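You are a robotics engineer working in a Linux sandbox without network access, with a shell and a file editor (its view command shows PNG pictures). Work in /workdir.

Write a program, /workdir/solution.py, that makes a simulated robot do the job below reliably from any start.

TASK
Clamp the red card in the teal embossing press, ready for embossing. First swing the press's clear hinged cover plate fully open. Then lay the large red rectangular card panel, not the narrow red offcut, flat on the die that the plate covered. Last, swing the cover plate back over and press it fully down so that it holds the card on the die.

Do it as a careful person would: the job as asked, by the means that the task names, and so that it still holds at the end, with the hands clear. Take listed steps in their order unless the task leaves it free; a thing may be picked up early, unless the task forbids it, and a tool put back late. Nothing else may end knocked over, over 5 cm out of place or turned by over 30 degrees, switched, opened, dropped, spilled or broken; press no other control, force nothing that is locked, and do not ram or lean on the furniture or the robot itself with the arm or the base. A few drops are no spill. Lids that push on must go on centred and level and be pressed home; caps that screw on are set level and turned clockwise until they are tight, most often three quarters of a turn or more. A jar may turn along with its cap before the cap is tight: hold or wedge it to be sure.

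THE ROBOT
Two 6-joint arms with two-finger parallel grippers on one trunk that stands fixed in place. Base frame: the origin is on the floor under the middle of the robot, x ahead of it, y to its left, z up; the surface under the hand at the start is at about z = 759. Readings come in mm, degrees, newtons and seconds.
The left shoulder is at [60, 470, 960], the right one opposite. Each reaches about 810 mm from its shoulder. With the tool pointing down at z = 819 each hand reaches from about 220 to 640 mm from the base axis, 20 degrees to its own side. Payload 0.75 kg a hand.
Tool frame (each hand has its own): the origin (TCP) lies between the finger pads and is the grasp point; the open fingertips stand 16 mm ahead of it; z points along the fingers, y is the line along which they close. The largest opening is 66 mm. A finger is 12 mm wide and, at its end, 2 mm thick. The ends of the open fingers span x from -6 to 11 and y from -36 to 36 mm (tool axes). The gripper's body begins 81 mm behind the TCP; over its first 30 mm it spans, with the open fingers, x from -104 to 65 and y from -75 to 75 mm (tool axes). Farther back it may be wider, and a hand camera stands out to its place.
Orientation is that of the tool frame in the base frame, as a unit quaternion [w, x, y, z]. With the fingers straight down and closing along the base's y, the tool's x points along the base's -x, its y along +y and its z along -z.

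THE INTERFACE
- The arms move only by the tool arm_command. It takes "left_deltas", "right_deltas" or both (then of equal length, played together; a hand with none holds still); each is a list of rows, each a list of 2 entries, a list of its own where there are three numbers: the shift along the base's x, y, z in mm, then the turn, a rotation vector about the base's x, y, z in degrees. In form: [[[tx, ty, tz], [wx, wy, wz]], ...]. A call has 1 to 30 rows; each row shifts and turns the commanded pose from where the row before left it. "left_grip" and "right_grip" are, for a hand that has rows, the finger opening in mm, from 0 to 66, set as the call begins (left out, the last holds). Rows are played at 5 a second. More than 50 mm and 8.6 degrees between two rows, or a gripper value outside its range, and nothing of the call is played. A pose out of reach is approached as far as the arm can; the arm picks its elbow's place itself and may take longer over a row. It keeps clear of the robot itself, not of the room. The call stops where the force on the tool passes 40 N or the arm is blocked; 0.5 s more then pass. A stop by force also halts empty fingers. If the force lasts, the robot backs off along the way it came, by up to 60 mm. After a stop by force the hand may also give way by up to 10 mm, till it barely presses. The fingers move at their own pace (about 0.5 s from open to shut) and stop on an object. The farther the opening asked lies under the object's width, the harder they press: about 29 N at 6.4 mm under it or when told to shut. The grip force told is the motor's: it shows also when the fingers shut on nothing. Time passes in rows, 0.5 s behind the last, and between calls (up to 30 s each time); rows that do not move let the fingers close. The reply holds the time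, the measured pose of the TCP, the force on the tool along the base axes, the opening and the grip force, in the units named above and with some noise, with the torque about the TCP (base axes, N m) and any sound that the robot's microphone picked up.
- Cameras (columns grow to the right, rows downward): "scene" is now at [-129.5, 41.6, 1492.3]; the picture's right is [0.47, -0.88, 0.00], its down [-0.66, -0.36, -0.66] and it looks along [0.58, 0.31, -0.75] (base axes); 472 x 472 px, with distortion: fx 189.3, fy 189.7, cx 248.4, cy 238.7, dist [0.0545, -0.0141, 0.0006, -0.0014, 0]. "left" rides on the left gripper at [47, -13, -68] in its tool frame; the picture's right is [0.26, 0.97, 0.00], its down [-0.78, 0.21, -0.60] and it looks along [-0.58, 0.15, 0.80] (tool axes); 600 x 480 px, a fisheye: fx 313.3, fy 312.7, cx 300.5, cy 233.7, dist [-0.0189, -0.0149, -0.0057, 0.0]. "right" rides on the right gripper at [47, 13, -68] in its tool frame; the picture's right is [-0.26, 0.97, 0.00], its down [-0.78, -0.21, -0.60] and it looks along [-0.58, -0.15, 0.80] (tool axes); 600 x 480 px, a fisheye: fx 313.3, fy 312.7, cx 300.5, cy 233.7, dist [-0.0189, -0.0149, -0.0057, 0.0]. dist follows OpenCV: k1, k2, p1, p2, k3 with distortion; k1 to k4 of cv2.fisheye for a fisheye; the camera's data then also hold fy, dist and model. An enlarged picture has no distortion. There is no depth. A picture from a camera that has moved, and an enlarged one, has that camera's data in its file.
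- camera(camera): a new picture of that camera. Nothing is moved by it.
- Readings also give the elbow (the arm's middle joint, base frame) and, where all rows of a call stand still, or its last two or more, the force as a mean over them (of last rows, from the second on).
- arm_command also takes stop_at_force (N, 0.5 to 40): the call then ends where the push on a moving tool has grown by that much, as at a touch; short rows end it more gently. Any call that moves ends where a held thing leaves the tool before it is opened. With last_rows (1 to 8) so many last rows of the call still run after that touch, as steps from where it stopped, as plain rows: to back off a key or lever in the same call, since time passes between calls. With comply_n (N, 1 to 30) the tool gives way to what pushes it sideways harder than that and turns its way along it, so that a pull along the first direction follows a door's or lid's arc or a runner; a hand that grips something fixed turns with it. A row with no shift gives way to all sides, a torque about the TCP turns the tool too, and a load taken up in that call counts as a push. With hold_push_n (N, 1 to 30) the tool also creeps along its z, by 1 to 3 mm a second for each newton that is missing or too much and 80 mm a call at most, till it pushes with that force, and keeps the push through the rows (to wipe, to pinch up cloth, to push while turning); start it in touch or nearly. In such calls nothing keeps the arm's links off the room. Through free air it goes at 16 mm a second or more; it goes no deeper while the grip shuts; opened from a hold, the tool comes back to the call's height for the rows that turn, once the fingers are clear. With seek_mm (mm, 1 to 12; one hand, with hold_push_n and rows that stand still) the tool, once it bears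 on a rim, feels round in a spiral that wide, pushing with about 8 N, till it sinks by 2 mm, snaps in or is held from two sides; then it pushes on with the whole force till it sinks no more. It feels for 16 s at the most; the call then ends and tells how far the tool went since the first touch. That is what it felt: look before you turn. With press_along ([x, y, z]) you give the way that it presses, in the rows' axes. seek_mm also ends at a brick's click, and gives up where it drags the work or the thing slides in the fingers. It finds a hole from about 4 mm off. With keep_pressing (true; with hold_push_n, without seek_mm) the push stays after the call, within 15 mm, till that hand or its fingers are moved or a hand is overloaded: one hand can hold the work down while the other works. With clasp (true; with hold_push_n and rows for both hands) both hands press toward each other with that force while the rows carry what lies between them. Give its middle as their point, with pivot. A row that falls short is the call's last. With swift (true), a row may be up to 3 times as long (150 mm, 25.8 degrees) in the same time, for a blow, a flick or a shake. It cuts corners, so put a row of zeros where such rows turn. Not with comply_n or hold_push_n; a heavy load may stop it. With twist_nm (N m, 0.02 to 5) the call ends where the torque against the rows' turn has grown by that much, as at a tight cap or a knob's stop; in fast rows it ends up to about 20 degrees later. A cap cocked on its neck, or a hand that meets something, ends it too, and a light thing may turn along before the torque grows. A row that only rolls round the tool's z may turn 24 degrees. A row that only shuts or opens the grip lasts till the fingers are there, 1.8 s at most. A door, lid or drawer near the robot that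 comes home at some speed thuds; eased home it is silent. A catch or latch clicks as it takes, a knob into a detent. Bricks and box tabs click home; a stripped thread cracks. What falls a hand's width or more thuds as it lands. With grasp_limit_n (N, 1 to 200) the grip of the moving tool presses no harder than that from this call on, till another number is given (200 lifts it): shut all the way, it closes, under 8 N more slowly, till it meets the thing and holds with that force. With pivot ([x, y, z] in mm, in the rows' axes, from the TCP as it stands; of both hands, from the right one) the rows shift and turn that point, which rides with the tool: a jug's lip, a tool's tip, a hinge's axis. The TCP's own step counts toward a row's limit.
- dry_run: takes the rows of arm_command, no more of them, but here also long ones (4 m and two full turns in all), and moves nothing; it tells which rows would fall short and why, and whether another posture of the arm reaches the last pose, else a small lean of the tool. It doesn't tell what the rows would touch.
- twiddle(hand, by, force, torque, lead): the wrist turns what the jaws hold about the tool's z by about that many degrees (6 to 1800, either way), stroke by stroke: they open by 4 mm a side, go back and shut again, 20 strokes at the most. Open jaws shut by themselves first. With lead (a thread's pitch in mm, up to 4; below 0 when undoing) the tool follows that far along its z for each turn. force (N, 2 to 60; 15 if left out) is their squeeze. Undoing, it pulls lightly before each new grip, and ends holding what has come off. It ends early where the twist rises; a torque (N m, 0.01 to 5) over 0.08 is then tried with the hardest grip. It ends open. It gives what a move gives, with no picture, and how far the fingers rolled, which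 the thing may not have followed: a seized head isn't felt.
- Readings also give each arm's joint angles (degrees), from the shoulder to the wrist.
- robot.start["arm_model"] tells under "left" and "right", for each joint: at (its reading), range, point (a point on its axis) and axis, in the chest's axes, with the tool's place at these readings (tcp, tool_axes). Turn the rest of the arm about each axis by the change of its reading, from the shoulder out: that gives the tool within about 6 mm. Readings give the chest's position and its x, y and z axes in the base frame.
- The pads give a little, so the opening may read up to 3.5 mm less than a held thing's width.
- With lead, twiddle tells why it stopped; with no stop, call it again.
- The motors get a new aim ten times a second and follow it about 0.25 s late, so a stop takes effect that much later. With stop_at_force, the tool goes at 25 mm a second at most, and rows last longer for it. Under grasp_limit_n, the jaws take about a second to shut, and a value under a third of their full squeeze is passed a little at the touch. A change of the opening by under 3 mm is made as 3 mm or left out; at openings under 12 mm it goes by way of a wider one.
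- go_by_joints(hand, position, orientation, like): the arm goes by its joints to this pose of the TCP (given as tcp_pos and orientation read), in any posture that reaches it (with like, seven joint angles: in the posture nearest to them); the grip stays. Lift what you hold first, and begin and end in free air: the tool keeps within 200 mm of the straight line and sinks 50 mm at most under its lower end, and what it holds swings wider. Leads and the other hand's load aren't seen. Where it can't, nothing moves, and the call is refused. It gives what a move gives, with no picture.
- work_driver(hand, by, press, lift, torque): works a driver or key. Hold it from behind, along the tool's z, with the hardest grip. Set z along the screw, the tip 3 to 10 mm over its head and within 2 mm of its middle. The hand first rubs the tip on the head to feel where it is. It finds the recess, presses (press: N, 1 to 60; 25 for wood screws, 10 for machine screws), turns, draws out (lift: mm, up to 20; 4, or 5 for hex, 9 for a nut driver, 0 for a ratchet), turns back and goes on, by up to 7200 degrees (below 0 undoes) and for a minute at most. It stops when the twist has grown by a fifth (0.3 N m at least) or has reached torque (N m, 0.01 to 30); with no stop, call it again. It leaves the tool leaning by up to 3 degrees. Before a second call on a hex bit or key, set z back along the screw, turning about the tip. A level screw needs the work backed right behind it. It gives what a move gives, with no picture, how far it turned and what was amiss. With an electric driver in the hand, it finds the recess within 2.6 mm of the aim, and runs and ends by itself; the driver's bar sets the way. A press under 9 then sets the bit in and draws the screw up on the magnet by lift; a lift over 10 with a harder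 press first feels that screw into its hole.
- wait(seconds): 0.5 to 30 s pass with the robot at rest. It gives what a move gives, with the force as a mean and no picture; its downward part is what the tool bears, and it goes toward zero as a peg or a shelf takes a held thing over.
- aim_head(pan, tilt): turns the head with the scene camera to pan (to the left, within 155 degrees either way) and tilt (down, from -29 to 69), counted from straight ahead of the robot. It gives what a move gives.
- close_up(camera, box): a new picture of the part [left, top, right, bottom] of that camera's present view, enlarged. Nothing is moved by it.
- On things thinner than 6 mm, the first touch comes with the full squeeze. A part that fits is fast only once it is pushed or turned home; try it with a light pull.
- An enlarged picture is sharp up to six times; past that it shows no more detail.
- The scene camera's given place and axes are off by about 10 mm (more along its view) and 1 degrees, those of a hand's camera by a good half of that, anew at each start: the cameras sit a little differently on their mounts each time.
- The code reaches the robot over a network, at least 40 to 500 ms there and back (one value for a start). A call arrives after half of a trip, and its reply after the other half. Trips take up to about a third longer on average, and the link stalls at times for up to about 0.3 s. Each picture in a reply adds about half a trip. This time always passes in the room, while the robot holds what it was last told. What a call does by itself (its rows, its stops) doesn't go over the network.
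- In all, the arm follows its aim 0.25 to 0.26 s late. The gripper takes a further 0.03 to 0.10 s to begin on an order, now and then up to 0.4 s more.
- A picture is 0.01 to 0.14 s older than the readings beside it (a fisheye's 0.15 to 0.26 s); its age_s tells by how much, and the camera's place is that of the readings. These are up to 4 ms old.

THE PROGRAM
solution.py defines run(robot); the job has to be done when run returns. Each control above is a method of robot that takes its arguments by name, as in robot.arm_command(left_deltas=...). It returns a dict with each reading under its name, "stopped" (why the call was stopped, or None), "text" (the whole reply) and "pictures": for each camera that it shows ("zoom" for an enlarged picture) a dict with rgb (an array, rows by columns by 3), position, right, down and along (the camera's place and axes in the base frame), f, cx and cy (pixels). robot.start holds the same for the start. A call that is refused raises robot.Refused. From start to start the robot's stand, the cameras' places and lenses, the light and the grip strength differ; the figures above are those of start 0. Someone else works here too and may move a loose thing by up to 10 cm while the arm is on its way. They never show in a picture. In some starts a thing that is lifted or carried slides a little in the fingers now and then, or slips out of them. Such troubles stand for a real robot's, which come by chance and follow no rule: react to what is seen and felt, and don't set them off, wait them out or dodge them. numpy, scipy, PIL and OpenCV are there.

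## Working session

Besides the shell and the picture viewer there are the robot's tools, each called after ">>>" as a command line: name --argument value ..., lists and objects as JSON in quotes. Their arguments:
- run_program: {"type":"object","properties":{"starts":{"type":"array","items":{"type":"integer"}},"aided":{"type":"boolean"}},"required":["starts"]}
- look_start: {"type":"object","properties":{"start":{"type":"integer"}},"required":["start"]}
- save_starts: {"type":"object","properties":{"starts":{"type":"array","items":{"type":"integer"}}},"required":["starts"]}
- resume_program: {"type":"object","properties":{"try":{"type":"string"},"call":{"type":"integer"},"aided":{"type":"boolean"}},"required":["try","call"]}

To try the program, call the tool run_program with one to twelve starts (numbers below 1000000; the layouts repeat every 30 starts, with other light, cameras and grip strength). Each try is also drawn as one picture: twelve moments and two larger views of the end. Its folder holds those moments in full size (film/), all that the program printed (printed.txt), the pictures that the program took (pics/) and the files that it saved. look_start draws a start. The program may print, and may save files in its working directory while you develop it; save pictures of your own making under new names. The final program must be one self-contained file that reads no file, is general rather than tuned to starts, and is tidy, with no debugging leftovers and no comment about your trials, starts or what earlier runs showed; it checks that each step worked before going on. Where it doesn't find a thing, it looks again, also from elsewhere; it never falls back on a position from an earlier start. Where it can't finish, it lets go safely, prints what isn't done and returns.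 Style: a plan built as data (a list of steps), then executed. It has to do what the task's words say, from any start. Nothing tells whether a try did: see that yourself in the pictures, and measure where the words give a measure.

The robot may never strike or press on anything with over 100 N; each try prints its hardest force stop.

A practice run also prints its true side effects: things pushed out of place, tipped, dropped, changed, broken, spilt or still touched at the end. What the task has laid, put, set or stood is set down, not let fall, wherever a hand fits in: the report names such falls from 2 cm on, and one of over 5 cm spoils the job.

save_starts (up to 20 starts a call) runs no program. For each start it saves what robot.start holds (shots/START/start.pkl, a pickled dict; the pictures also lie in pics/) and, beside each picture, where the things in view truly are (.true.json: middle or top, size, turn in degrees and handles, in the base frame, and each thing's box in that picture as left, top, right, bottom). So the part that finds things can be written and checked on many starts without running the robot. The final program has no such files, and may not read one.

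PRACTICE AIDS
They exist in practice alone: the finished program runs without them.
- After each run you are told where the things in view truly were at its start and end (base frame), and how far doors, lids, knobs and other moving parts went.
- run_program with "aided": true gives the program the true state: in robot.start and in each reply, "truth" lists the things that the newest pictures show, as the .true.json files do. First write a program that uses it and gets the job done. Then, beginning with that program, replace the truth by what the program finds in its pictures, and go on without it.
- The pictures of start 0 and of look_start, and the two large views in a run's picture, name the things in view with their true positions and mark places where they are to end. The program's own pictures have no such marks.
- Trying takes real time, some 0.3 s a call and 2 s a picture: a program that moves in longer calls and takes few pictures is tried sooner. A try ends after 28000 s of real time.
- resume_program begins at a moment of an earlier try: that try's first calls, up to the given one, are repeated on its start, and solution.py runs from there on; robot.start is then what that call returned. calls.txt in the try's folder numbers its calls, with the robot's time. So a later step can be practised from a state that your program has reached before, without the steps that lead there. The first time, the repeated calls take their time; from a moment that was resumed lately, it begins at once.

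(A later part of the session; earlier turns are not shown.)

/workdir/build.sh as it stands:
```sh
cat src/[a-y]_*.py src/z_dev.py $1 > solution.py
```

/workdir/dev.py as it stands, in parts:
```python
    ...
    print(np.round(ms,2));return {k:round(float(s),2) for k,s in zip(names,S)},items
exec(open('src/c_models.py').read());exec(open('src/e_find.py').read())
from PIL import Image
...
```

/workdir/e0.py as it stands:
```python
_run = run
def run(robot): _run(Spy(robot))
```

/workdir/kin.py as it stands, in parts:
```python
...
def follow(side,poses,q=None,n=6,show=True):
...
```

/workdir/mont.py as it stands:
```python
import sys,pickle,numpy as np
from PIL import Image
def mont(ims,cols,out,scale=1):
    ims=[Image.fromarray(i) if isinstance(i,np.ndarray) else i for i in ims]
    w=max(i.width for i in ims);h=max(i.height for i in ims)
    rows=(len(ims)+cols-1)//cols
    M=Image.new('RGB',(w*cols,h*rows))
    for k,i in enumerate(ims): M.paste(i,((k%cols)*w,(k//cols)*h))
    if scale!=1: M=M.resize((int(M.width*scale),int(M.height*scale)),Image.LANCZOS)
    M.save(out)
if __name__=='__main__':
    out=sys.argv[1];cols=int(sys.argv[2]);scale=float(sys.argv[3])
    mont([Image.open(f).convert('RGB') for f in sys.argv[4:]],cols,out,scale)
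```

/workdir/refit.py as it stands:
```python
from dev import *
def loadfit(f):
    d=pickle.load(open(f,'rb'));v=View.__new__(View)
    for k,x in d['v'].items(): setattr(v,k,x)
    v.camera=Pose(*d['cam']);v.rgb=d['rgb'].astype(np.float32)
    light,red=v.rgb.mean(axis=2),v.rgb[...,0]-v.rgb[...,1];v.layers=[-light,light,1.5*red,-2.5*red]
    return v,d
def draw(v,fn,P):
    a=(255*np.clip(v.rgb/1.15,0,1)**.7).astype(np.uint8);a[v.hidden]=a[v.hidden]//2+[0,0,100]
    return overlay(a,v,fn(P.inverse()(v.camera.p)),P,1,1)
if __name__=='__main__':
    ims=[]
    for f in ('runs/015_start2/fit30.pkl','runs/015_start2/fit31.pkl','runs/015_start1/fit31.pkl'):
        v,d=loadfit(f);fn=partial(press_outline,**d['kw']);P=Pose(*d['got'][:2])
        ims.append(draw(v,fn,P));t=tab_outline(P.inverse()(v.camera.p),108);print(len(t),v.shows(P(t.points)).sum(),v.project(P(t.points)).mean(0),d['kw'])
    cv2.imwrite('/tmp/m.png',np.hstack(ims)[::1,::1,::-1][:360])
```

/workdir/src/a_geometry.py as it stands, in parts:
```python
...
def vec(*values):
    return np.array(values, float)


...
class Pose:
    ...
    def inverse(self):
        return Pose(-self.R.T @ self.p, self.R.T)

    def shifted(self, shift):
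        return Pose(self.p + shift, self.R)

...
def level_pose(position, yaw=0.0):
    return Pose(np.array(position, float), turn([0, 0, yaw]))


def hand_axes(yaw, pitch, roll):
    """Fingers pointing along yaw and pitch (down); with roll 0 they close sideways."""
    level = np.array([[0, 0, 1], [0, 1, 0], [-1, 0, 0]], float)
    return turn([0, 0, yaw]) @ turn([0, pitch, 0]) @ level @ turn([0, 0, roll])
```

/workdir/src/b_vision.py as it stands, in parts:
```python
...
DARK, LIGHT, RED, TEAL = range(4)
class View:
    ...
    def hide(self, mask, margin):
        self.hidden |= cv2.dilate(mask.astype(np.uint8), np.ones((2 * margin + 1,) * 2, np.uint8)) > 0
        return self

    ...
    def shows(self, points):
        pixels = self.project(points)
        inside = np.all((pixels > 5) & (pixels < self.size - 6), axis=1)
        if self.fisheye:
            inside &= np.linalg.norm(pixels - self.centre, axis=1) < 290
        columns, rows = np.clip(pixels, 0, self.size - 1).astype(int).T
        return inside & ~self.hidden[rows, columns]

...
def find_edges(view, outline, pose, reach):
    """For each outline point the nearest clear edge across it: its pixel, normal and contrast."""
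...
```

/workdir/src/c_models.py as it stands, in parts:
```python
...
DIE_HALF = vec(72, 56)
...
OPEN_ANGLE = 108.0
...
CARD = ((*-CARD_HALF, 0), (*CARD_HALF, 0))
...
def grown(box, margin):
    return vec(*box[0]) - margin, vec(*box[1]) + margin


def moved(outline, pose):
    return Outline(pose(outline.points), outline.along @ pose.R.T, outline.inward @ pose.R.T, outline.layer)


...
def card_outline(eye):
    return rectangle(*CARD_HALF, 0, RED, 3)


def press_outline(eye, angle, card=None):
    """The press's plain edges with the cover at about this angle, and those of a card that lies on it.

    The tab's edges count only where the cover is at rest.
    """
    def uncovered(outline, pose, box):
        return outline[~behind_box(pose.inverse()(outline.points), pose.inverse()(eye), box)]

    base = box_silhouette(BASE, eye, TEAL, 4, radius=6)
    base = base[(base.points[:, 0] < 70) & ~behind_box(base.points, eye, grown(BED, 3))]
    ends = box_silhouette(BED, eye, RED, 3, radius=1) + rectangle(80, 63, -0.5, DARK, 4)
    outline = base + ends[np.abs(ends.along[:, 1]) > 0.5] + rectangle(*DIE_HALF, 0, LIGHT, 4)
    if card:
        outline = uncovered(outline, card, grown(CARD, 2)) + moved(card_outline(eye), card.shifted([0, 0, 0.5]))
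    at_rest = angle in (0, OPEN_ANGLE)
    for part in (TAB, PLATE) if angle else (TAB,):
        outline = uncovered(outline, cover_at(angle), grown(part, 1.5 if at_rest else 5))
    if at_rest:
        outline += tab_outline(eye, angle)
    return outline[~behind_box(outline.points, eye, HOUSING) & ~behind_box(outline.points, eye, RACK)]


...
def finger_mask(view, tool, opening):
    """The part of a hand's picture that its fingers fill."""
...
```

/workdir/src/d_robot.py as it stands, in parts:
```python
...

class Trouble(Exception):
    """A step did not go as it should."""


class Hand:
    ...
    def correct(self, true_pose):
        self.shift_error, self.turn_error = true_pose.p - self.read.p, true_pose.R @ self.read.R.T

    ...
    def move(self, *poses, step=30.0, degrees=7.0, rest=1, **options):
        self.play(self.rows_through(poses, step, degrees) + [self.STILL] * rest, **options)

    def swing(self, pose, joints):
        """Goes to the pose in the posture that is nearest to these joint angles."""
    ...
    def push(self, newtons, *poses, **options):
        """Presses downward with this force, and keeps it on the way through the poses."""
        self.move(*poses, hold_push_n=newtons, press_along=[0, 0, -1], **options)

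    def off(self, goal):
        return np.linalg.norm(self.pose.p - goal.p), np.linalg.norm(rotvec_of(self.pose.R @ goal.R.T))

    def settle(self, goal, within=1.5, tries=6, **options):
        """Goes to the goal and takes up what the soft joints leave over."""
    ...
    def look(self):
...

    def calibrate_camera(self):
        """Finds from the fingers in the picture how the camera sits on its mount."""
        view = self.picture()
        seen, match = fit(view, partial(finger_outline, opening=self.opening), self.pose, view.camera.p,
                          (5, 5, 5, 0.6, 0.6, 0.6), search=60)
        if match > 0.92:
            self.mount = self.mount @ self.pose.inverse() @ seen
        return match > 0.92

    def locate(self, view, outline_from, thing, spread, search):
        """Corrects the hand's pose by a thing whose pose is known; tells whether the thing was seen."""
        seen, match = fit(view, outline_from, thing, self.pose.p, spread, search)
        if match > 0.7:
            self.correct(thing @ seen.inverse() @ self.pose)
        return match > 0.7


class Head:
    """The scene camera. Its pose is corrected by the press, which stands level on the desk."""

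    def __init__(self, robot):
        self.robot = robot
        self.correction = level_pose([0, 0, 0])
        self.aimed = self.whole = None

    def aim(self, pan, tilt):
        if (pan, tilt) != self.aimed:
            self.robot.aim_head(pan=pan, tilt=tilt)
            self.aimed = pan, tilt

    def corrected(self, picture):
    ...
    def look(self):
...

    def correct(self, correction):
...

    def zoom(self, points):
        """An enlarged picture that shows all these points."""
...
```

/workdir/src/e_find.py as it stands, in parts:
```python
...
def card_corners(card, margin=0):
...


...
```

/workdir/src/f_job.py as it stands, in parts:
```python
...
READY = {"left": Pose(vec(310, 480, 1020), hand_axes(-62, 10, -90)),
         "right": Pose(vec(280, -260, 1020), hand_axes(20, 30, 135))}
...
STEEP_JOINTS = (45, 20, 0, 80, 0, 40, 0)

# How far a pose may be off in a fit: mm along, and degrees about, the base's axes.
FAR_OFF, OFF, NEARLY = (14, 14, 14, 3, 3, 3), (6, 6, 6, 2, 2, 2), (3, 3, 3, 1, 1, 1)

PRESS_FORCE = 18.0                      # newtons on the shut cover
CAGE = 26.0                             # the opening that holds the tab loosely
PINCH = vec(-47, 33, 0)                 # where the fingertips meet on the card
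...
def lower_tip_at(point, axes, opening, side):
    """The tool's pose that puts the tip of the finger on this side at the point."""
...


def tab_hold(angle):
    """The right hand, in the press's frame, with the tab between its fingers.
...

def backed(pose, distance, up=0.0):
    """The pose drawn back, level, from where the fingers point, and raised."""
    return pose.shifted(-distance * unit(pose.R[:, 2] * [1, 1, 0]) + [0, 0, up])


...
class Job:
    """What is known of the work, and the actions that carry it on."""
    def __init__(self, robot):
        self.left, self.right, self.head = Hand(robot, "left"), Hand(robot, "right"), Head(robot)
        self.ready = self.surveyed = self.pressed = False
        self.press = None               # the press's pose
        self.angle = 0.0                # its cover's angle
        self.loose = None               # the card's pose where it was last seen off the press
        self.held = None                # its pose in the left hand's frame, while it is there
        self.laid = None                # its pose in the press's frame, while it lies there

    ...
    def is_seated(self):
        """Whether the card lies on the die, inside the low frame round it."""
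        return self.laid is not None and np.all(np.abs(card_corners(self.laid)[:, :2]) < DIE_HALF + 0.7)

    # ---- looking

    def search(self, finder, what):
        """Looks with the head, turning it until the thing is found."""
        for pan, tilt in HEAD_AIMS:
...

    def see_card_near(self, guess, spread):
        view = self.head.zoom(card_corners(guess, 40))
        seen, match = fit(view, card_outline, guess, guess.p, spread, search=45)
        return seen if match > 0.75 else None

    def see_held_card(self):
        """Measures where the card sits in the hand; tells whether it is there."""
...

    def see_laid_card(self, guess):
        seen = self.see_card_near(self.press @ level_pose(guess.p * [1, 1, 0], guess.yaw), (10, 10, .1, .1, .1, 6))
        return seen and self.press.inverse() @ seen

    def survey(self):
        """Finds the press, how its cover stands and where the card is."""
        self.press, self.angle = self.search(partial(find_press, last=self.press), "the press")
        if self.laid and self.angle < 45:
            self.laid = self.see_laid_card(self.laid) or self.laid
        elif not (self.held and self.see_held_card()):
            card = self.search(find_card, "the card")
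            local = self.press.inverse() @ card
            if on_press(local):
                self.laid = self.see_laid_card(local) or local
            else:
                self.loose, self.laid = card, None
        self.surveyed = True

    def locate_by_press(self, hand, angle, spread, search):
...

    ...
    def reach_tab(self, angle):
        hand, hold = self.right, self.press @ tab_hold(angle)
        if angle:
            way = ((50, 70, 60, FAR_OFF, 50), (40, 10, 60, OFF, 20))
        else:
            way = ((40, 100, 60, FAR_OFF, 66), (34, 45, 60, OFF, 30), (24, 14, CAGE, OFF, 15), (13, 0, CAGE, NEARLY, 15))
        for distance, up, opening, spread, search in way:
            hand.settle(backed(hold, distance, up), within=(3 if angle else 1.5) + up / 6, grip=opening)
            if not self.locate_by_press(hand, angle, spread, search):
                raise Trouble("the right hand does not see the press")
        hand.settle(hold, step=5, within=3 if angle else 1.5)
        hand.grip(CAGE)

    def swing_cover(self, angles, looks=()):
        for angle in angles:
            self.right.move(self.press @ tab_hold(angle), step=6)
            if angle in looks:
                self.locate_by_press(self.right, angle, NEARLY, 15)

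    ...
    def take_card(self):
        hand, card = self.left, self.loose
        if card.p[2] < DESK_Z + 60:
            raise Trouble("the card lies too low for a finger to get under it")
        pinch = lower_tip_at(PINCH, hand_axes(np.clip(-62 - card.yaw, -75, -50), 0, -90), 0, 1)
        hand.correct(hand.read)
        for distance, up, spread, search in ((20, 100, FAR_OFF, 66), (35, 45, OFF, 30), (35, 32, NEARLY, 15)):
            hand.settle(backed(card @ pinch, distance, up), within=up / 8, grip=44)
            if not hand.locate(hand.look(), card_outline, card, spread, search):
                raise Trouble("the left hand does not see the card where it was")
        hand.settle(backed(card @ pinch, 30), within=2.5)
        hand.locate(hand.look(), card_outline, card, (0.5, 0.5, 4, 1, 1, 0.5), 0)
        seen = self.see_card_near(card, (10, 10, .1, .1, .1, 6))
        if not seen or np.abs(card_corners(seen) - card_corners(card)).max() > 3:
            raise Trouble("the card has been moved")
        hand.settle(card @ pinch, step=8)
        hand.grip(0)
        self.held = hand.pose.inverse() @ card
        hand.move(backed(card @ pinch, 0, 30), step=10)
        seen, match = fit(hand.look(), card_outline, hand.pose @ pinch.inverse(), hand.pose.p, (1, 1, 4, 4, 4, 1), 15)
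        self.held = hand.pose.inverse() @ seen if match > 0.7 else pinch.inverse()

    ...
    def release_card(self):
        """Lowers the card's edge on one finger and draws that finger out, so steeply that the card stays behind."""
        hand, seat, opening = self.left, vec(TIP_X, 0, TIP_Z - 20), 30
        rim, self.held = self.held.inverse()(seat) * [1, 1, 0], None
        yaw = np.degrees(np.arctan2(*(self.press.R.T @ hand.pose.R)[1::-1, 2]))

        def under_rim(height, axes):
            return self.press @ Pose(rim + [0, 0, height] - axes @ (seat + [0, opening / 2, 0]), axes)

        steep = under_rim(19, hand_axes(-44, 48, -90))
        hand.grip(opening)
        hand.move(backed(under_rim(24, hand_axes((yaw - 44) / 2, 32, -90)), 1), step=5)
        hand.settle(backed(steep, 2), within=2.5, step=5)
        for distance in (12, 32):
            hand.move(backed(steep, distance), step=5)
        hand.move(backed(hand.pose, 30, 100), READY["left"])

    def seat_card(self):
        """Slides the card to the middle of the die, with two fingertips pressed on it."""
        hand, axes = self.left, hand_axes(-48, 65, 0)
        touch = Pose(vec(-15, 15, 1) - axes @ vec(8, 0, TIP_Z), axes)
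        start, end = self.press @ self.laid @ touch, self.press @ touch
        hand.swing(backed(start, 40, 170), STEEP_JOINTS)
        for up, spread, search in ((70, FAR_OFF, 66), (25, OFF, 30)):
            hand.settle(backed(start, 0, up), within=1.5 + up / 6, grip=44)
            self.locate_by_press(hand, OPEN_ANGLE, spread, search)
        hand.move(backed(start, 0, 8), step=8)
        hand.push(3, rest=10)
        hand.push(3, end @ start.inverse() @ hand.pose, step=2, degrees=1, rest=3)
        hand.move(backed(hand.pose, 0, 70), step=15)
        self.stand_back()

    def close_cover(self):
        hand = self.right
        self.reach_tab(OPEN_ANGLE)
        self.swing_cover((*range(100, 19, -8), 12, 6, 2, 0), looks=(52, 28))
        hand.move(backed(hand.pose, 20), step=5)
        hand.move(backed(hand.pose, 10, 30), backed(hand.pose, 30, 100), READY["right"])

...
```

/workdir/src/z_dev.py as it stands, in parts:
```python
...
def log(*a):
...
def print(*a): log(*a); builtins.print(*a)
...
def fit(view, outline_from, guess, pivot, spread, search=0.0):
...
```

```bash
cd /workdir && cat > t2.py <<'EOF'
import glob,re,numpy as np
np.set_printoptions(precision=0,suppress=True)
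for d in sorted(glob.glob('runs/01[56]*')):
    L=open(d+'/log.txt').read().split('\n');R=[];Lf=[];last=None
    for l in L:
        if ' camera right' in l: last='r'
        elif ' camera left' in l: last='l'
        elif 'close_up' in l: last='s'
        m=re.search(r'fit\d+ (\w+) ([\d.]+) shift \[(.*?)\] turn \[(.*?)\]',l)
        if m and m.group(1)!='finger_outline' and float(m.group(2))>.7:
            v=np.array((m.group(3)+' '+m.group(4)).split(),float)
            if last=='r': R.append(v)
            if last=='l': Lf.append(v)
    r,l=sum(R[:3]),sum(Lf[:3]);print(d,'R',r,'L',l,'diff',(l-r)[:3])
EOF
python3 t2.py; grep -c thud runs/01[35]*/log.txt; grep -n "finge" runs/016_start7/log.txt; r=runs/016_start; python3 mont.py /tmp/m.png 3 0.7 ${r}2/fit13.jpg ${r}2/fit17.jpg ${r}7/fit02.jpg ${r}4/fit32.jpg ${r}4/fit33.jpg ${r}2/fit46.jpg
```

```text
runs/015_start0 R [12. 13. -6. -1.  2.  1.] L [-20.  16.   3.  -0.  -0.  -2.] diff [-32.   3.   9.]
runs/015_start1 R [-16. -26.   1.  -2.  -2.   1.] L [-12. -20.   2.  -1.   2.   0.] diff [4. 6. 1.]
runs/015_start2 R [30. -4. -6. -2. -0.  2.] L [51.  3. -3.  2. -1.  3.] diff [21.  7.  4.]
runs/016_start2 R [30. -4. -6. -2. -0.  2.] L [51.  4. -3.  2. -1.  3.] diff [21.  7.  3.]
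runs/016_start3 R [-1.  0.  0.  2.  3. -3.] L [-10.   8.   6.  -2.   2.   0.] diff [-9.  7.  6.]
runs/016_start4 R [-14.  22.   8.   2.  -2.   3.] L [ 4. 27. -3.  1.  2.  4.] diff [ 18.   5. -10.]
runs/016_start5 R [-14. -39.   4.   1.  -1.  -3.] L [ -7. -26.   3.   0.  -1.   2.] diff [ 8. 13. -2.]
runs/016_start6 R [-12.  11.   6.   3.   2.  -4.] L [-30.   8.   4.  -1.   1.  -3.] diff [-18.  -3.  -2.]
runs/016_start7 R [-3.  1.  2. -4. -5.  5.] L [ 1.  9. 10. -2. -0.  5.] diff [4. 8. 8.]
runs/013_start0/log.txt:0
runs/013_start1/log.txt:0
runs/015_start0/log.txt:1
runs/015_start1/log.txt:1
runs/015_start2/log.txt:0
6:    fit01 finger_outline 1.00 shift [0.8 1.  0.7] turn [-0.2  0.2 -0.6] at [ 300.  -380.9 1026.2] 0.5s
12:    fit02 finger_outline 0.76 shift [-0.2 -7.4  7.9] turn [ 0.6 -0.6  0.3] at [ 300.4  554.7 1062.9] 0.5s
17:    fit03 finger_outline 0.98 shift [-7.  -6.2 15.8] turn [ 0.1 -0.4 -0.5] at [ 294.6  554.4 1064.5] 0.5s
```

View /tmp/m.png

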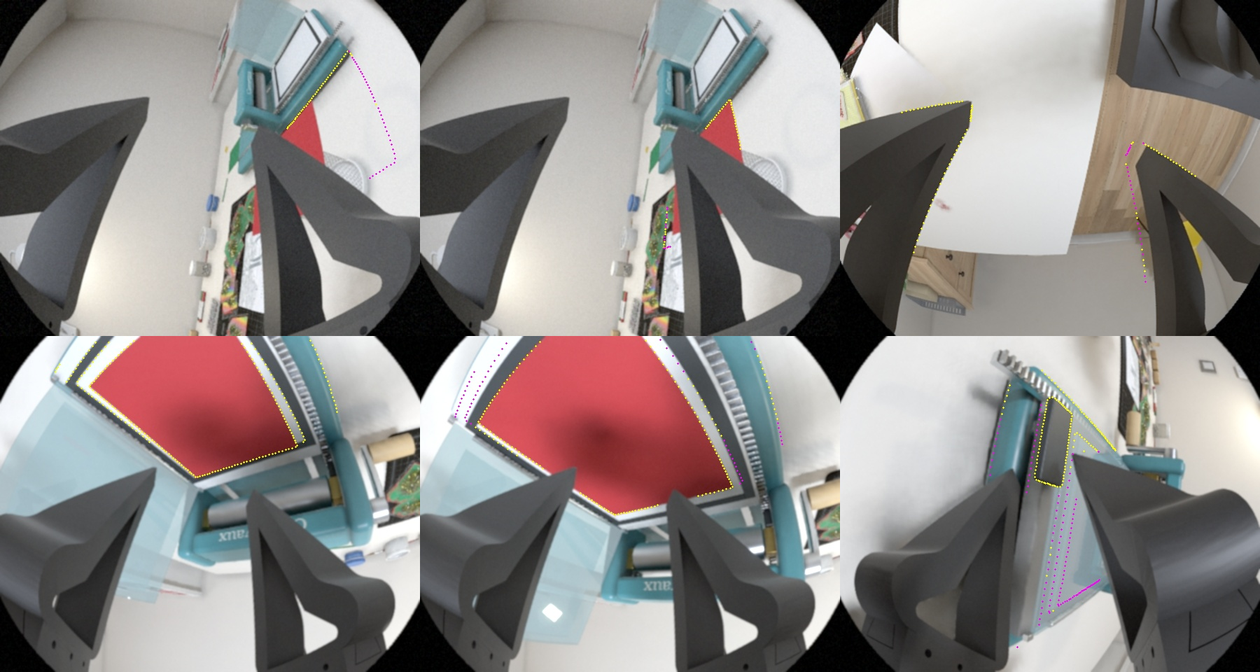

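```bash
cd /workdir && sed -n '/STEP seat/,/SURVEY/p' runs/016_start4/log.txt | cut -c1-170 | head -20; for s in 0 1 2; do sed -n '/^CARD/,$p' runs/015_start$s/log.txt | grep -E "camera left|close_up|CARD" | head -12 | cut -c1-100; done
```

```text
STEP seat the card in the die's frame
  #97 t146.2 l d [0 0 0] p [385.2, 30.5, 978.9] F [-11.5, 17.7, -6.2] op 29.9 q [54 24 76 -1 58  8]  
  #98 t148.2 l d [ 27.5 -35.3 -90.9] p [408.8, -3.4, 887.7] F [-12.0, 16.4, 0.8] op 43.9 q [54 36 73 -2 48  8]  
      miss [-2.9  0.1  0.4] [ 0.3  0.  -0.4]
  #99 t149.2 l d [0 0 0] p [409.1, -3.7, 887.9] F [-11.6, 14.8, 1.4] op 43.9 q [54 36 73 -2 48  8]  
  #100 camera left cover 108.0 bed 0.0 card [412.0, -31.0, 800.0] -92.0 0
    fit32 press_outline 1.00 shift [-12.9  -3.5   2.1] turn [-0.4  0.6 -1. ] at [392.5 -47.7 801.1] 1.0s
  #101 t152.4 l d [-13.2  -0.9 -48.8] p [401.9, -7.0, 844.6] F [1.6, -0.5, 5.7] op 43.9 q [55 39 76 -1 41  9]  
      miss [3.1 0.3 0.4] [-0.3 -0.2  0.4]
  #102 t153.4 l d [0 0 0] p [401.6, -6.6, 843.8] F [0.5, 0.2, 5.1] op 43.9 q [55 39 76 -1 41  9]  
  #103 camera left cover 108.0 bed 0.0 card [400.0, -31.0, 799.0] -90.0 0
    fit33 press_outline 0.73 shift [-11.5   0.   -0.7] turn [-0.1  0.2  1.8] at [395.5 -43.4 798.3] 0.3s
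  #104 t156.0 l d [-13.7   0.1 -17.3] p [386.2, -6.5, 825.7] F [-1.7, 2.5, 3.4] op 43.9 q [56 39 80 -3 38 13]  
      miss [-1.1  0.4 -0.8] [ 0.  -0.2 -0.3]
  #105 t158.8 l d [0 0 0] p [387.1, -8.7, 818.9] F [1.2, -1.0, 8.1] op 43.9 q [56 40 80 -3 36 13]  
  #106 t161.2 l d [-3.9 -4.  21.7] p [387.5, -10.4, 818.3] F [7.8, -5.8, 10.0] op 43.9 q [57 40 82 -6 33 18]  
      miss [ 7.2 -2.1 -0.6] [-1.4 -1.5  0.4]
  #107 t163.4 l d [ 1.3 -2.8 74. ] p [381.0, -7.9, 858.8] F [-0.2, 2.9, -9.2] op 43.9 q [57 36 78 -5 43 17]  
      miss [ -6.5   2.5 -29.5] [2.7 1.8 0.2]
  #108 t167.4 l d [-30.   33.  131.6] p [354.6, 18.3, 994.3] F [-0.3, 1.4, -9.0] op 43.9 q [58 21 76 -4 60 16]  
CARD [-2.5 -3.3 -0. ] 1.7259214236858815
  #98 camera left cover 108.0 bed 0.0 card [403.0, 67.0, 799.0] -88.0 0
  #102 camera left cover 108.0 bed 0.0 card [411.0, 69.0, 799.0] -90.0 0
  #106 close_up scene cover 108.0 bed 0.0 card [411.0, 69.0, 799.0] -90.0 0
  #108 close_up scene cover 108.0 bed 0.0 card [409.0, 71.0, 799.0] -89.0 0
  #111 close_up scene cover 108.0 bed 0.0 card [405.0, 75.0, 799.0] -90.0 0
CARD [-0.7  4.9 -0. ] 0.00395564150660525
  #115 camera left cover 108.0 bed 0.0 card [405.0, 75.0, 799.0] -90.0 0
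  #118 camera left cover 108.0 bed 0.0 card [405.0, 75.0, 799.0] -90.0 0
  #121 close_up scene cover 108.0 bed 0.0 card [406.0, 73.0, 799.0] -90.0 0
  #123 close_up scene cover 108.0 bed 0.0 card [408.0, 69.0, 799.0] -90.0 0
  #126 close_up scene cover 108.0 bed 0.0 card [408.0, 69.0, 799.0] -90.0 0
CARD [ 5.4 -5.2  0. ] 0.055911386879026914
  #96 camera left cover 108.0 bed 0.0 card [410.0, -35.0, 799.0] -90.0 0
  #99 camera left cover 108.0 bed 0.0 card [410.0, -35.0, 799.0] -90.0 0
  #102 close_up scene cover 108.0 bed 0.0 card [411.0, -35.0, 799.0] -90.0 0
  #104 close_up scene cover 108.0 bed 0.0 card [402.0, -30.0, 799.0] -87.0 0
  #107 close_up scene cover 108.0 bed 0.0 card [401.0, -28.0, 799.0] -89.0 0
CARD [-4.4  2.3 -0. ] 1.5203144607888246
  #111 camera left cover 108.0 bed 0.0 card [401.0, -28.0, 799.0] -89.0 0
  #114 camera left cover 108.0 bed 0.0 card [401.0, -28.0, 799.0] -89.0 0
  #117 close_up scene cover 108.0 bed 0.0 card [402.0, -30.0, 799.0] -89.0 0
  #119 close_up scene cover 108.0 bed 0.0 card [406.0, -33.0, 799.0] -90.0 0
  #122 close_up scene cover 108.0 bed 0.0 card [405.0, -33.0, 799.0] -90.0 0
CARD [ 5. -5.  0.] -0.007454726299920593
  #97 camera left cover 108.0 bed 0.0 card [410.0, 15.0, 799.0] -90.0 0
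  #101 camera left cover 108.0 bed 0.0 card [400.0, 22.0, 799.0] -90.0 0
  #109 close_up scene cover 108.0 bed 0.0 card [400.0, 23.0, 799.0] -90.0 0
  #111 close_up scene cover 108.0 bed -0.0 card [399.0, 25.0, 799.0] -90.0 0
  #114 close_up scene cover 108.0 bed 0.0 card [399.0, 25.0, 799.0] -90.0 0
CARD [-5.3  5.  -0. ] -0.0075107471372881
  #118 camera left cover 108.0 bed 0.0 card [399.0, 25.0, 799.0] -90.0 0
  #121 camera left cover 108.0 bed 0.0 card [399.0, 25.0, 799.0] -90.0 0
  #125 close_up scene cover 108.0 bed -0.0 card [401.0, 23.0, 799.0] -90.0 0
  #127 close_up scene cover 108.0 bed 0.0 card [405.0, 17.0, 799.0] -90.0 0
  #130 close_up scene cover 108.0 bed 0.0 card [405.0, 18.0, 799.0] -90.0 0
```

```bash
cd /workdir && cat > t3.py <<'EOF'
from refit import *
src=open('src/f_job.py').read().split('# ---------------------------------------------------------------- the job')[0];exec(src)
v,d=loadfit('runs/016_start7/fit02.pkl');G=Pose(*d['guess'])
for sp in (5,8,12):
    P,q=fit(v,partial(finger_outline,**d['kw']),G,d['pivot'],(sp,sp,sp,.6,.6,.6),60);print('finger',sp,q,G.R.T@(P.p-G.p))
import glob
for f in sorted(glob.glob('runs/016_start*/fit0[123].pkl')):
    v,d=loadfit(f)
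    if d['fn']!='finger_outline': continue
    G=Pose(*d['guess']);P,q=fit(v,partial(finger_outline,**d['kw']),G,d['pivot'],(9,9,9,.6,.6,.6),70);print(f[9:],'%.2f %.2f'%(d['got'][2],q),G.R.T@(d['got'][0]-G.p),G.R.T@(P.p-G.p))
# vantage
v,d=loadfit('runs/016_start2/fit13.pkl')
mount=Pose(vec(47,-13,-68),np.column_stack([(.26,.97,0),(-.78,.21,-.6),(-.58,.15,.8)]));u,_,vt=np.linalg.svd(mount.R);mount.R=u@vt
rng=np.random.default_rng(0);ol=card_outline(None)
for op in(44,66):
  v.camera=mount;v.hidden[:]=False;v.hide(finger_mask(v,I,op),6)
  for pitch in(0,20,35):
    for back,up in((20,100),(60,100),(-10,100),(60,140),(20,140)):
        T=backed(lower_tip_at(PINCH,hand_axes(-62,pitch,-90),0,1),back,up);s=[]
        for e in rng.normal(size=(100,3))*[22,18,6]:
            v.camera=T.shifted(e)@mount;s.append(v.shows(ol.points).mean())
        print(op,pitch,back,up,np.percentile(s,[2,10,50]))
# faint card
for f in ('016_start2/fit42','016_start2/fit49','016_start3/fit38','015_start1/fit37','015_start0/fit37'):
    v,d=loadfit(f'runs/{f}.pkl');G=Pose(*d['guess']);P=Pose(*d['got'][:2]);c=find_edges(v,card_outline(0),P,3)[2]
    out=[]
    for k in(1,4):
        v.layers[RED]=v.layers[RED]*k;P,q=fit(v,card_outline,G,d['pivot'],d['spread'],45);out+=[q,P.p-G.p]
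    print(f,np.percentile(c,[10,50,90]),*out)
EOF
python3 t3.py
```

```text
finger 5 0.7641509433962265 [ 6.58 -1.36 -8.4 ]
finger 8 0.9905660377358491 [  9.03   0.44 -15.65]
finger 12 0.9905660377358491 [  9.03   0.45 -15.66]
start2/fit01.pkl 1.00 1.00 [-1.05 -1.54  0.36] [-1.05 -1.54  0.36]
start2/fit02.pkl 1.00 1.00 [ 7.66 -7.04 -5.82] [ 7.66 -7.04 -5.83]
start3/fit01.pkl 1.00 1.00 [ 8.54 -0.17 -0.64] [ 8.54 -0.17 -0.64]
start3/fit02.pkl 1.00 1.00 [  7.2   -8.58 -11.94] [  7.2   -8.58 -11.94]
start4/fit01.pkl 1.00 1.00 [-1.31  1.25  3.71] [-1.31  1.25  3.71]
start4/fit02.pkl 0.99 0.99 [-9.1  -1.76 -1.49] [-9.1  -1.77 -1.5 ]
start5/fit01.pkl 1.00 1.00 [1.01 1.67 8.82] [1.   1.67 8.83]
start5/fit02.pkl 1.00 1.00 [ 4.88 -0.31  3.03] [ 4.88 -0.31  3.03]
start6/fit01.pkl 0.99 0.99 [-0.9   3.01 -2.7 ] [-0.9   3.02 -2.7 ]
start6/fit02.pkl 1.00 1.00 [-1.75  1.11  6.09] [-1.76  1.11  6.1 ]
start7/fit01.pkl 1.00 1.00 [-0.49  0.27 -0.58] [-0.49  0.27 -0.58]
start7/fit02.pkl 0.76 0.99 [ 6.58 -1.36 -8.41] [  9.03   0.45 -15.66]
start7/fit03.pkl 0.98 0.98 [  8.73   0.52 -16.05] [  8.74   0.52 -16.06]
44 0 20 100 [0.33 0.38 0.49]
44 0 60 100 [0.37 0.51 0.63]
44 0 -10 100 [0.22 0.28 0.42]
44 0 60 140 [0.35 0.49 0.63]
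44 0 20 140 [0.33 0.44 0.55]
44 20 20 100 [0.6  0.71 0.79]
44 20 60 100 [0.8  0.83 0.89]
44 20 -10 100 [0.42 0.53 0.69]
44 20 60 140 [0.62 0.69 0.78]
44 20 20 140 [0.41 0.56 0.66]
44 35 20 100 [0.78 0.81 0.88]
44 35 60 100 [0.88 0.92 1.  ]
44 35 -10 100 [0.64 0.74 0.81]
44 35 60 140 [0.85 0.88 0.97]
44 35 20 140 [0.71 0.74 0.84]
66 0 20 100 [0.37 0.45 0.64]
66 0 60 100 [0.61 0.69 0.8 ]
66 0 -10 100 [0.21 0.34 0.5 ]
66 0 60 140 [0.4  0.52 0.62]
66 0 20 140 [0.28 0.34 0.51]
66 20 20 100 [0.79 0.81 0.86]
66 20 60 100 [0.84 0.89 1.  ]
66 20 -10 100 [0.51 0.7  0.79]
66 20 60 140 [0.77 0.81 0.88]
66 20 20 140 [0.58 0.69 0.77]
66 35 20 100 [0.85 0.87 0.93]
66 35 60 100 [0.85 0.97 1.  ]
66 35 -10 100 [0.77 0.81 0.87]
66 35 60 140 [0.88 0.95 1.  ]
66 35 20 140 [0.79 0.84 0.9 ]
016_start2/fit42 [0.01 0.03 0.04] 0.7884615384615384 [0.46 0.12 0.  ] 0.8525641025641025 [0.43 0.1  0.01]
016_start2/fit49 [0.01 0.03 0.04] 0.7564102564102564 [0.05 0.09 0.  ] 0.8461538461538461 [0.03 0.06 0.01]
016_start3/fit38 [0.02 0.04 0.04] 0.9551282051282052 [-0.14  0.17  0.  ] 1.0 [-0.12  0.17  0.01]
015_start1/fit37 [0.01 0.03 0.04] 0.8461538461538461 [ 0.33 -2.85  0.  ] 0.9935897435897436 [ 0.38 -2.85  0.01]
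015_start0/fit37 [0.02 0.03 0.04] 1.0 [ 2.12 -1.04 -0.  ] 1.0 [ 2.09 -1.04 -0.  ]
```

```bash
cd /workdir && python3 - <<'EOF'
def sub(path, *pairs):
    s=open(path).read()
    for a,b in pairs:
        assert s.count(a)==1,(a,s.count(a))
        s=s.replace(a,b)
    open(path,'w').write(s)
sub('src/d_robot.py',("(5, 5, 5, 0.6, 0.6, 0.6), search=60)","(9, 9, 9, 0.6, 0.6, 0.6), search=70)"),
('''        return match > 0.7


class Head:''','''        return match > 0.7

    def find_bearings(self, vantage, locate, opening):
        """Looks from the vantage, or from round it, until a look bears out where the hand is believed to be."""
        for shift in ((0, 0, 0), (30, 0, 20), (0, 35, 20), (0, -35, 20), (-25, 0, 40)):
            for _ in range(3):
                self.settle(vantage.shifted(shift), within=15, grip=opening)
                believed = self.pose
                if not locate(FAR_OFF, 85):
                    break
                if self.off(believed)[0] < 12:
                    return
        raise Trouble(f"the {self.side} hand does not see its work")


class Head:'''),
('''class Trouble(Exception):''','''# How far a pose may be off in a fit: mm along, and degrees about, the base's axes.
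FAR_OFF, OFF, NEARLY = (20, 20, 14, 3, 3, 3), (6, 6, 6, 2, 2, 2), (3, 3, 3, 1, 1, 1)


class Trouble(Exception):'''))
sub('src/c_models.py',('''        outline = uncovered(outline, card, grown(CARD, 2)) + moved(card_outline(eye), card.shifted([0, 0, 0.5]))
''','''        outline = uncovered(outline, card, grown(CARD, 2))
    if card and angle:
        outline += moved(card_outline(eye), card.shifted([0, 0, 0.5]))
'''),('''and those of a card that lies on it.

    The tab's edges count only where the cover is at rest.''','''and those of a card that lies on it.

    The tab's edges count only where the cover is at rest, the card's only where the cover is up.'''))
sub('src/f_job.py',('''
# How far a pose may be off in a fit: mm along, and degrees about, the base's axes.
FAR_OFF, OFF, NEARLY = (14, 14, 14, 3, 3, 3), (6, 6, 6, 2, 2, 2), (3, 3, 3, 1, 1, 1)
''',''),("PRESS_FORCE = 18.0","PRESS_FORCE = 16.0"),
("self.ready = self.surveyed = self.pressed = False","self.ready = self.surveyed = self.slid = self.pressed = False"),
('''        """Whether the card lies on the die, inside the low frame round it."""
        return self.laid is not None and np.all(np.abs(card_corners(self.laid)[:, :2]) < DIE_HALF + 0.7)
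''','''        """Whether the card lies on the die, inside the low frame round it.

        A card that touches the frame may rest on its lip, unless it was slid there under pressure.
        """
        room = DIE_HALF + (0.5 if self.slid else -0.5)
        return self.laid is not None and np.all(np.abs(card_corners(self.laid)[:, :2]) < room)
'''),
('''    def see_card_near(self, guess, spread):
        view = self.head.zoom(card_corners(guess, 40))
''','''    def see_card_near(self, guess, spread, gain=1):
        view = self.head.zoom(card_corners(guess, 40))
        view.layers[RED] *= gain
'''),
('''    def see_laid_card(self, guess):
        seen = self.see_card_near(self.press @ level_pose(guess.p * [1, 1, 0], guess.yaw), (10, 10, .1, .1, .1, 6))
        return seen and self.press.inverse() @ seen
''','''    def see_laid_card(self, guess, gain=1):
        seen = self.see_card_near(self.press @ level_pose(guess.p * [1, 1, 0], guess.yaw), LEVEL, gain)
        return seen and self.press.inverse() @ seen
'''),
('''        if self.laid and self.angle < 45:
            self.laid = self.see_laid_card(self.laid) or self.laid
        elif not (self.held and self.see_held_card()):
''','''        if self.laid and self.angle < 45:
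            faint = self.see_laid_card(self.laid, gain=4)
            if faint and apart(faint, self.laid) > 2:
                self.laid, self.slid = faint, False
        elif not (self.held and self.see_held_card()):
'''),
('''def backed(pose''','''def apart(card, other):
    """How far the card's corners have gone between two poses."""
    return np.linalg.norm(card_corners(card) - card_corners(other), axis=1).max()


def backed(pose'''),
('''        if angle:
            way = ((50, 70, 60, FAR_OFF, 50), (40, 10, 60, OFF, 20))
        else:
            way = ((40, 100, 60, FAR_OFF, 66), (34, 45, 60, OFF, 30), (24, 14, CAGE, OFF, 15), (13, 0, CAGE, NEARLY, 15))
        for distance, up, opening, spread, search in way:
''','''        if angle:
            way = ((40, 10, 60, OFF, 20),)
        else:
            way = ((34, 45, 60, OFF, 30), (22, 14, CAGE, OFF, 15), (13, 0, CAGE, NEARLY, 15))
        hand.find_bearings(backed(hold, 45, 70 if angle else 100), partial(self.locate_by_press, hand, angle), 60)
        for distance, up, opening, spread, search in way:
'''),
('''            self.right.move(self.press @ tab_hold(angle), step=6)
''','''            self.right.move(self.press @ tab_hold(angle), step=step)
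'''),("def swing_cover(self, angles, looks=()):","def swing_cover(self, angles, looks=(), step=6.0):"),
('''        self.swing_cover((*range(100, 19, -8), 12, 6, 2, 0), looks=(52, 28))
''','''        self.swing_cover((*range(100, 19, -8), 12), looks=(52, 28))
        self.swing_cover((8, 4, 0), step=0.8)
'''),
('''        pinch = lower_tip_at(PINCH, hand_axes(np.clip(-62 - card.yaw, -75, -50), 0, -90), 0, 1)
        hand.correct(hand.read)
        for distance, up, spread, search in ((20, 100, FAR_OFF, 66), (35, 45, OFF, 30), (35, 32, NEARLY, 15)):
            hand.settle(backed(card @ pinch, distance, up), within=up / 8, grip=44)
            if not hand.locate(hand.look(), card_outline, card, spread, search):
                raise Trouble("the left hand does not see the card where it was")
        hand.settle(backed(card @ pinch, 30), within=2.5)
        hand.locate(hand.look(), card_outline, card, (0.5, 0.5, 4, 1, 1, 0.5), 0)
        seen = self.see_card_near(card, (10, 10, .1, .1, .1, 6))
        if not seen or np.abs(card_corners(seen) - card_corners(card)).max() > 3:
            raise Trouble("the card has been moved")
''','''        yaw = np.clip(-62 - card.yaw, -75, -50)
        pinch, vantage = (lower_tip_at(PINCH, hand_axes(yaw, pitch, -90), 0, 1) for pitch in (0, 25))

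        def locate(spread, search):
            return hand.locate(hand.look(), card_outline, card, spread, search)

        hand.correct(hand.read.shifted(0.7 * self.right.shift_error))       # most of that error is the head's
        hand.find_bearings(backed(card @ vantage, 50, 105), locate, 66)
        for up, spread, search in ((48, OFF, 40), (32, NEARLY, 15)):
            hand.settle(backed(card @ pinch, 35, up), within=up / 8, grip=44)
            if not locate(spread, search):
                raise Trouble("the left hand does not see the card where it was")
        hand.settle(backed(card @ pinch, 30), within=2.5)
        locate((0.5, 0.5, 4, 1, 1, 0.5), 0)
        seen = self.see_card_near(card, LEVEL)
        if not seen or apart(seen, card) > 3:
            raise Trouble("the card has been moved")
'''),
('''        hand.move(backed(hand.pose, 30, 100), READY["left"])

    def seat_card''','''        hand.move(backed(hand.pose, 15, 40), Pose(backed(hand.pose, 30, 130).p, hand_axes(-50, 15, -90)), READY["left"])

    def seat_card'''),
('''        start, end = self.press @ self.laid @ touch, self.press @ touch
        hand.swing(backed(start, 40, 170), STEEP_JOINTS)
        for up, spread, search in ((70, FAR_OFF, 66), (25, OFF, 30)):
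            hand.settle(backed(start, 0, up), within=1.5 + up / 6, grip=44)
            self.locate_by_press(hand, OPEN_ANGLE, spread, search)
        hand.move(backed(start, 0, 8), step=8)
        hand.push(3, rest=10)
        hand.push(3, end @ start.inverse() @ hand.pose, step=2, degrees=1, rest=3)
''','''        over = self.press @ level_pose(self.laid.p) @ touch
        hand.swing(backed(over, 40, 170), STEEP_JOINTS)
        hand.find_bearings(backed(over, 0, 70), partial(self.locate_by_press, hand, OPEN_ANGLE), 44)
        hand.move(backed(over, 0, 35), backed(over, 0, 12), step=12)
        believed = self.press @ self.laid
        card, match = fit(hand.look(), card_outline, believed, believed.p, (10, 10, 2, 1, 1, 5), search=60)
        if match < 0.7:
            raise Trouble("the card has been moved")
        hand.push(3, rest=12)
        way = self.press @ level_pose([*card.p[:2], self.press.p[2]], card.yaw).inverse()
        hand.push(3, way @ hand.pose, step=2, degrees=1, rest=3)
        self.slid = True
'''),
("        rim, self.held = self.held.inverse()(seat) * [1, 1, 0], None\n","        rim, self.held, self.slid = self.held.inverse()(seat) * [1, 1, 0], None, False\n"),
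)
sub('src/d_robot.py',("NEARLY = (20, 20, 14, 3, 3, 3), (6, 6, 6, 2, 2, 2), (3, 3, 3, 1, 1, 1)\n","NEARLY = (20, 20, 14, 3, 3, 3), (6, 6, 6, 2, 2, 2), (3, 3, 3, 1, 1, 1)\nLEVEL = (10, 10, 0.1, 0.1, 0.1, 6)\n"))
EOF
cat > e9.py <<'EOF'
_reach = Job.reach_tab
def _rt(self, angle):
    _reach(self, angle); r = self.right.robot
    for name, d in (('down', [0, 0, -4]), ('back', [-4, 0, 0])):
        t = r.dry_run(right_deltas=[[d, [0, 0, 0]]] * 12)['text']
        log('MARGIN', angle, name, [l[:70] for l in t.split('\n') if 'short' in l])
Job.reach_tab = _rt
EOF
cat e0.py >> e9.py; sh build.sh e9.py; cat > k2.py <<'EOF'
exec(open('kin.py').read().split("if __name__")[0])
exec(open('src/f_job.py').read().split('# ---------------------------------------------------------------- the job')[0])
for y0 in (-30,20,70):
    S=Pose(vec(325,y0+65,825),hand_axes(-44,48,-90))
    follow('left',[('steep',S),('a',backed(S,15,40)),('b',Pose(backed(S,30,130).p,hand_axes(-50,15,-90))),('ready',READY['left'])],np.array([55,30,0,118,10,-15,80.]),n=12)
EOF
python3 k2.py
```

```text
  steep    [ 64.  26. 113.  90. -13.  15.] err 0 min|j6| 11 wrist [229. 128. 974.]
  a        [ 65.  19. 116. 111. -14.  -6.] err 0 min|j6| 13 wrist [ 218.  138. 1014.]
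  b        [ 66.  10. 133.  24. -40.  75.] err 0 min|j6| 14 wrist [ 179.  204. 1007.]
  ready    [ -49.   -6.  140. -112.  -98.  132.] err 0 min|j6| 41 wrist [ 218.  654. 1055.]
  steep    [ 60.  21. 123.  62. -12.  40.] err 0 min|j6| 12 wrist [229. 178. 974.]
  a        [ 61.  13. 126.  92. -11.  10.] err 0 min|j6| 11 wrist [ 218.  188. 1014.]
  b        [ 61.   4. 142.  16. -42.  81.] err 0 min|j6| 12 wrist [ 179.  254. 1007.]
  ready    [ -49.   -6.  140. -112.  -98.  132.] err 0 min|j6| 42 wrist [ 218.  654. 1055.]
  steep    [ 55.  16. 133.  35. -13.  64.] err 0 min|j6| 13 wrist [229. 228. 974.]
  a        [ 56.   7. 135.  66.  -9.  33.] err 0 min|j6| 9 wrist [ 218.  238. 1014.]
  b        [ 54.  -2. 151.   6. -43.  87.] err 0 min|j6| 10 wrist [ 179.  304. 1007.]
  ready    [ -49.   -6.  140. -112.  -98.  132.] err 0 min|j6| 43 wrist [ 218.  654. 1055.]
```

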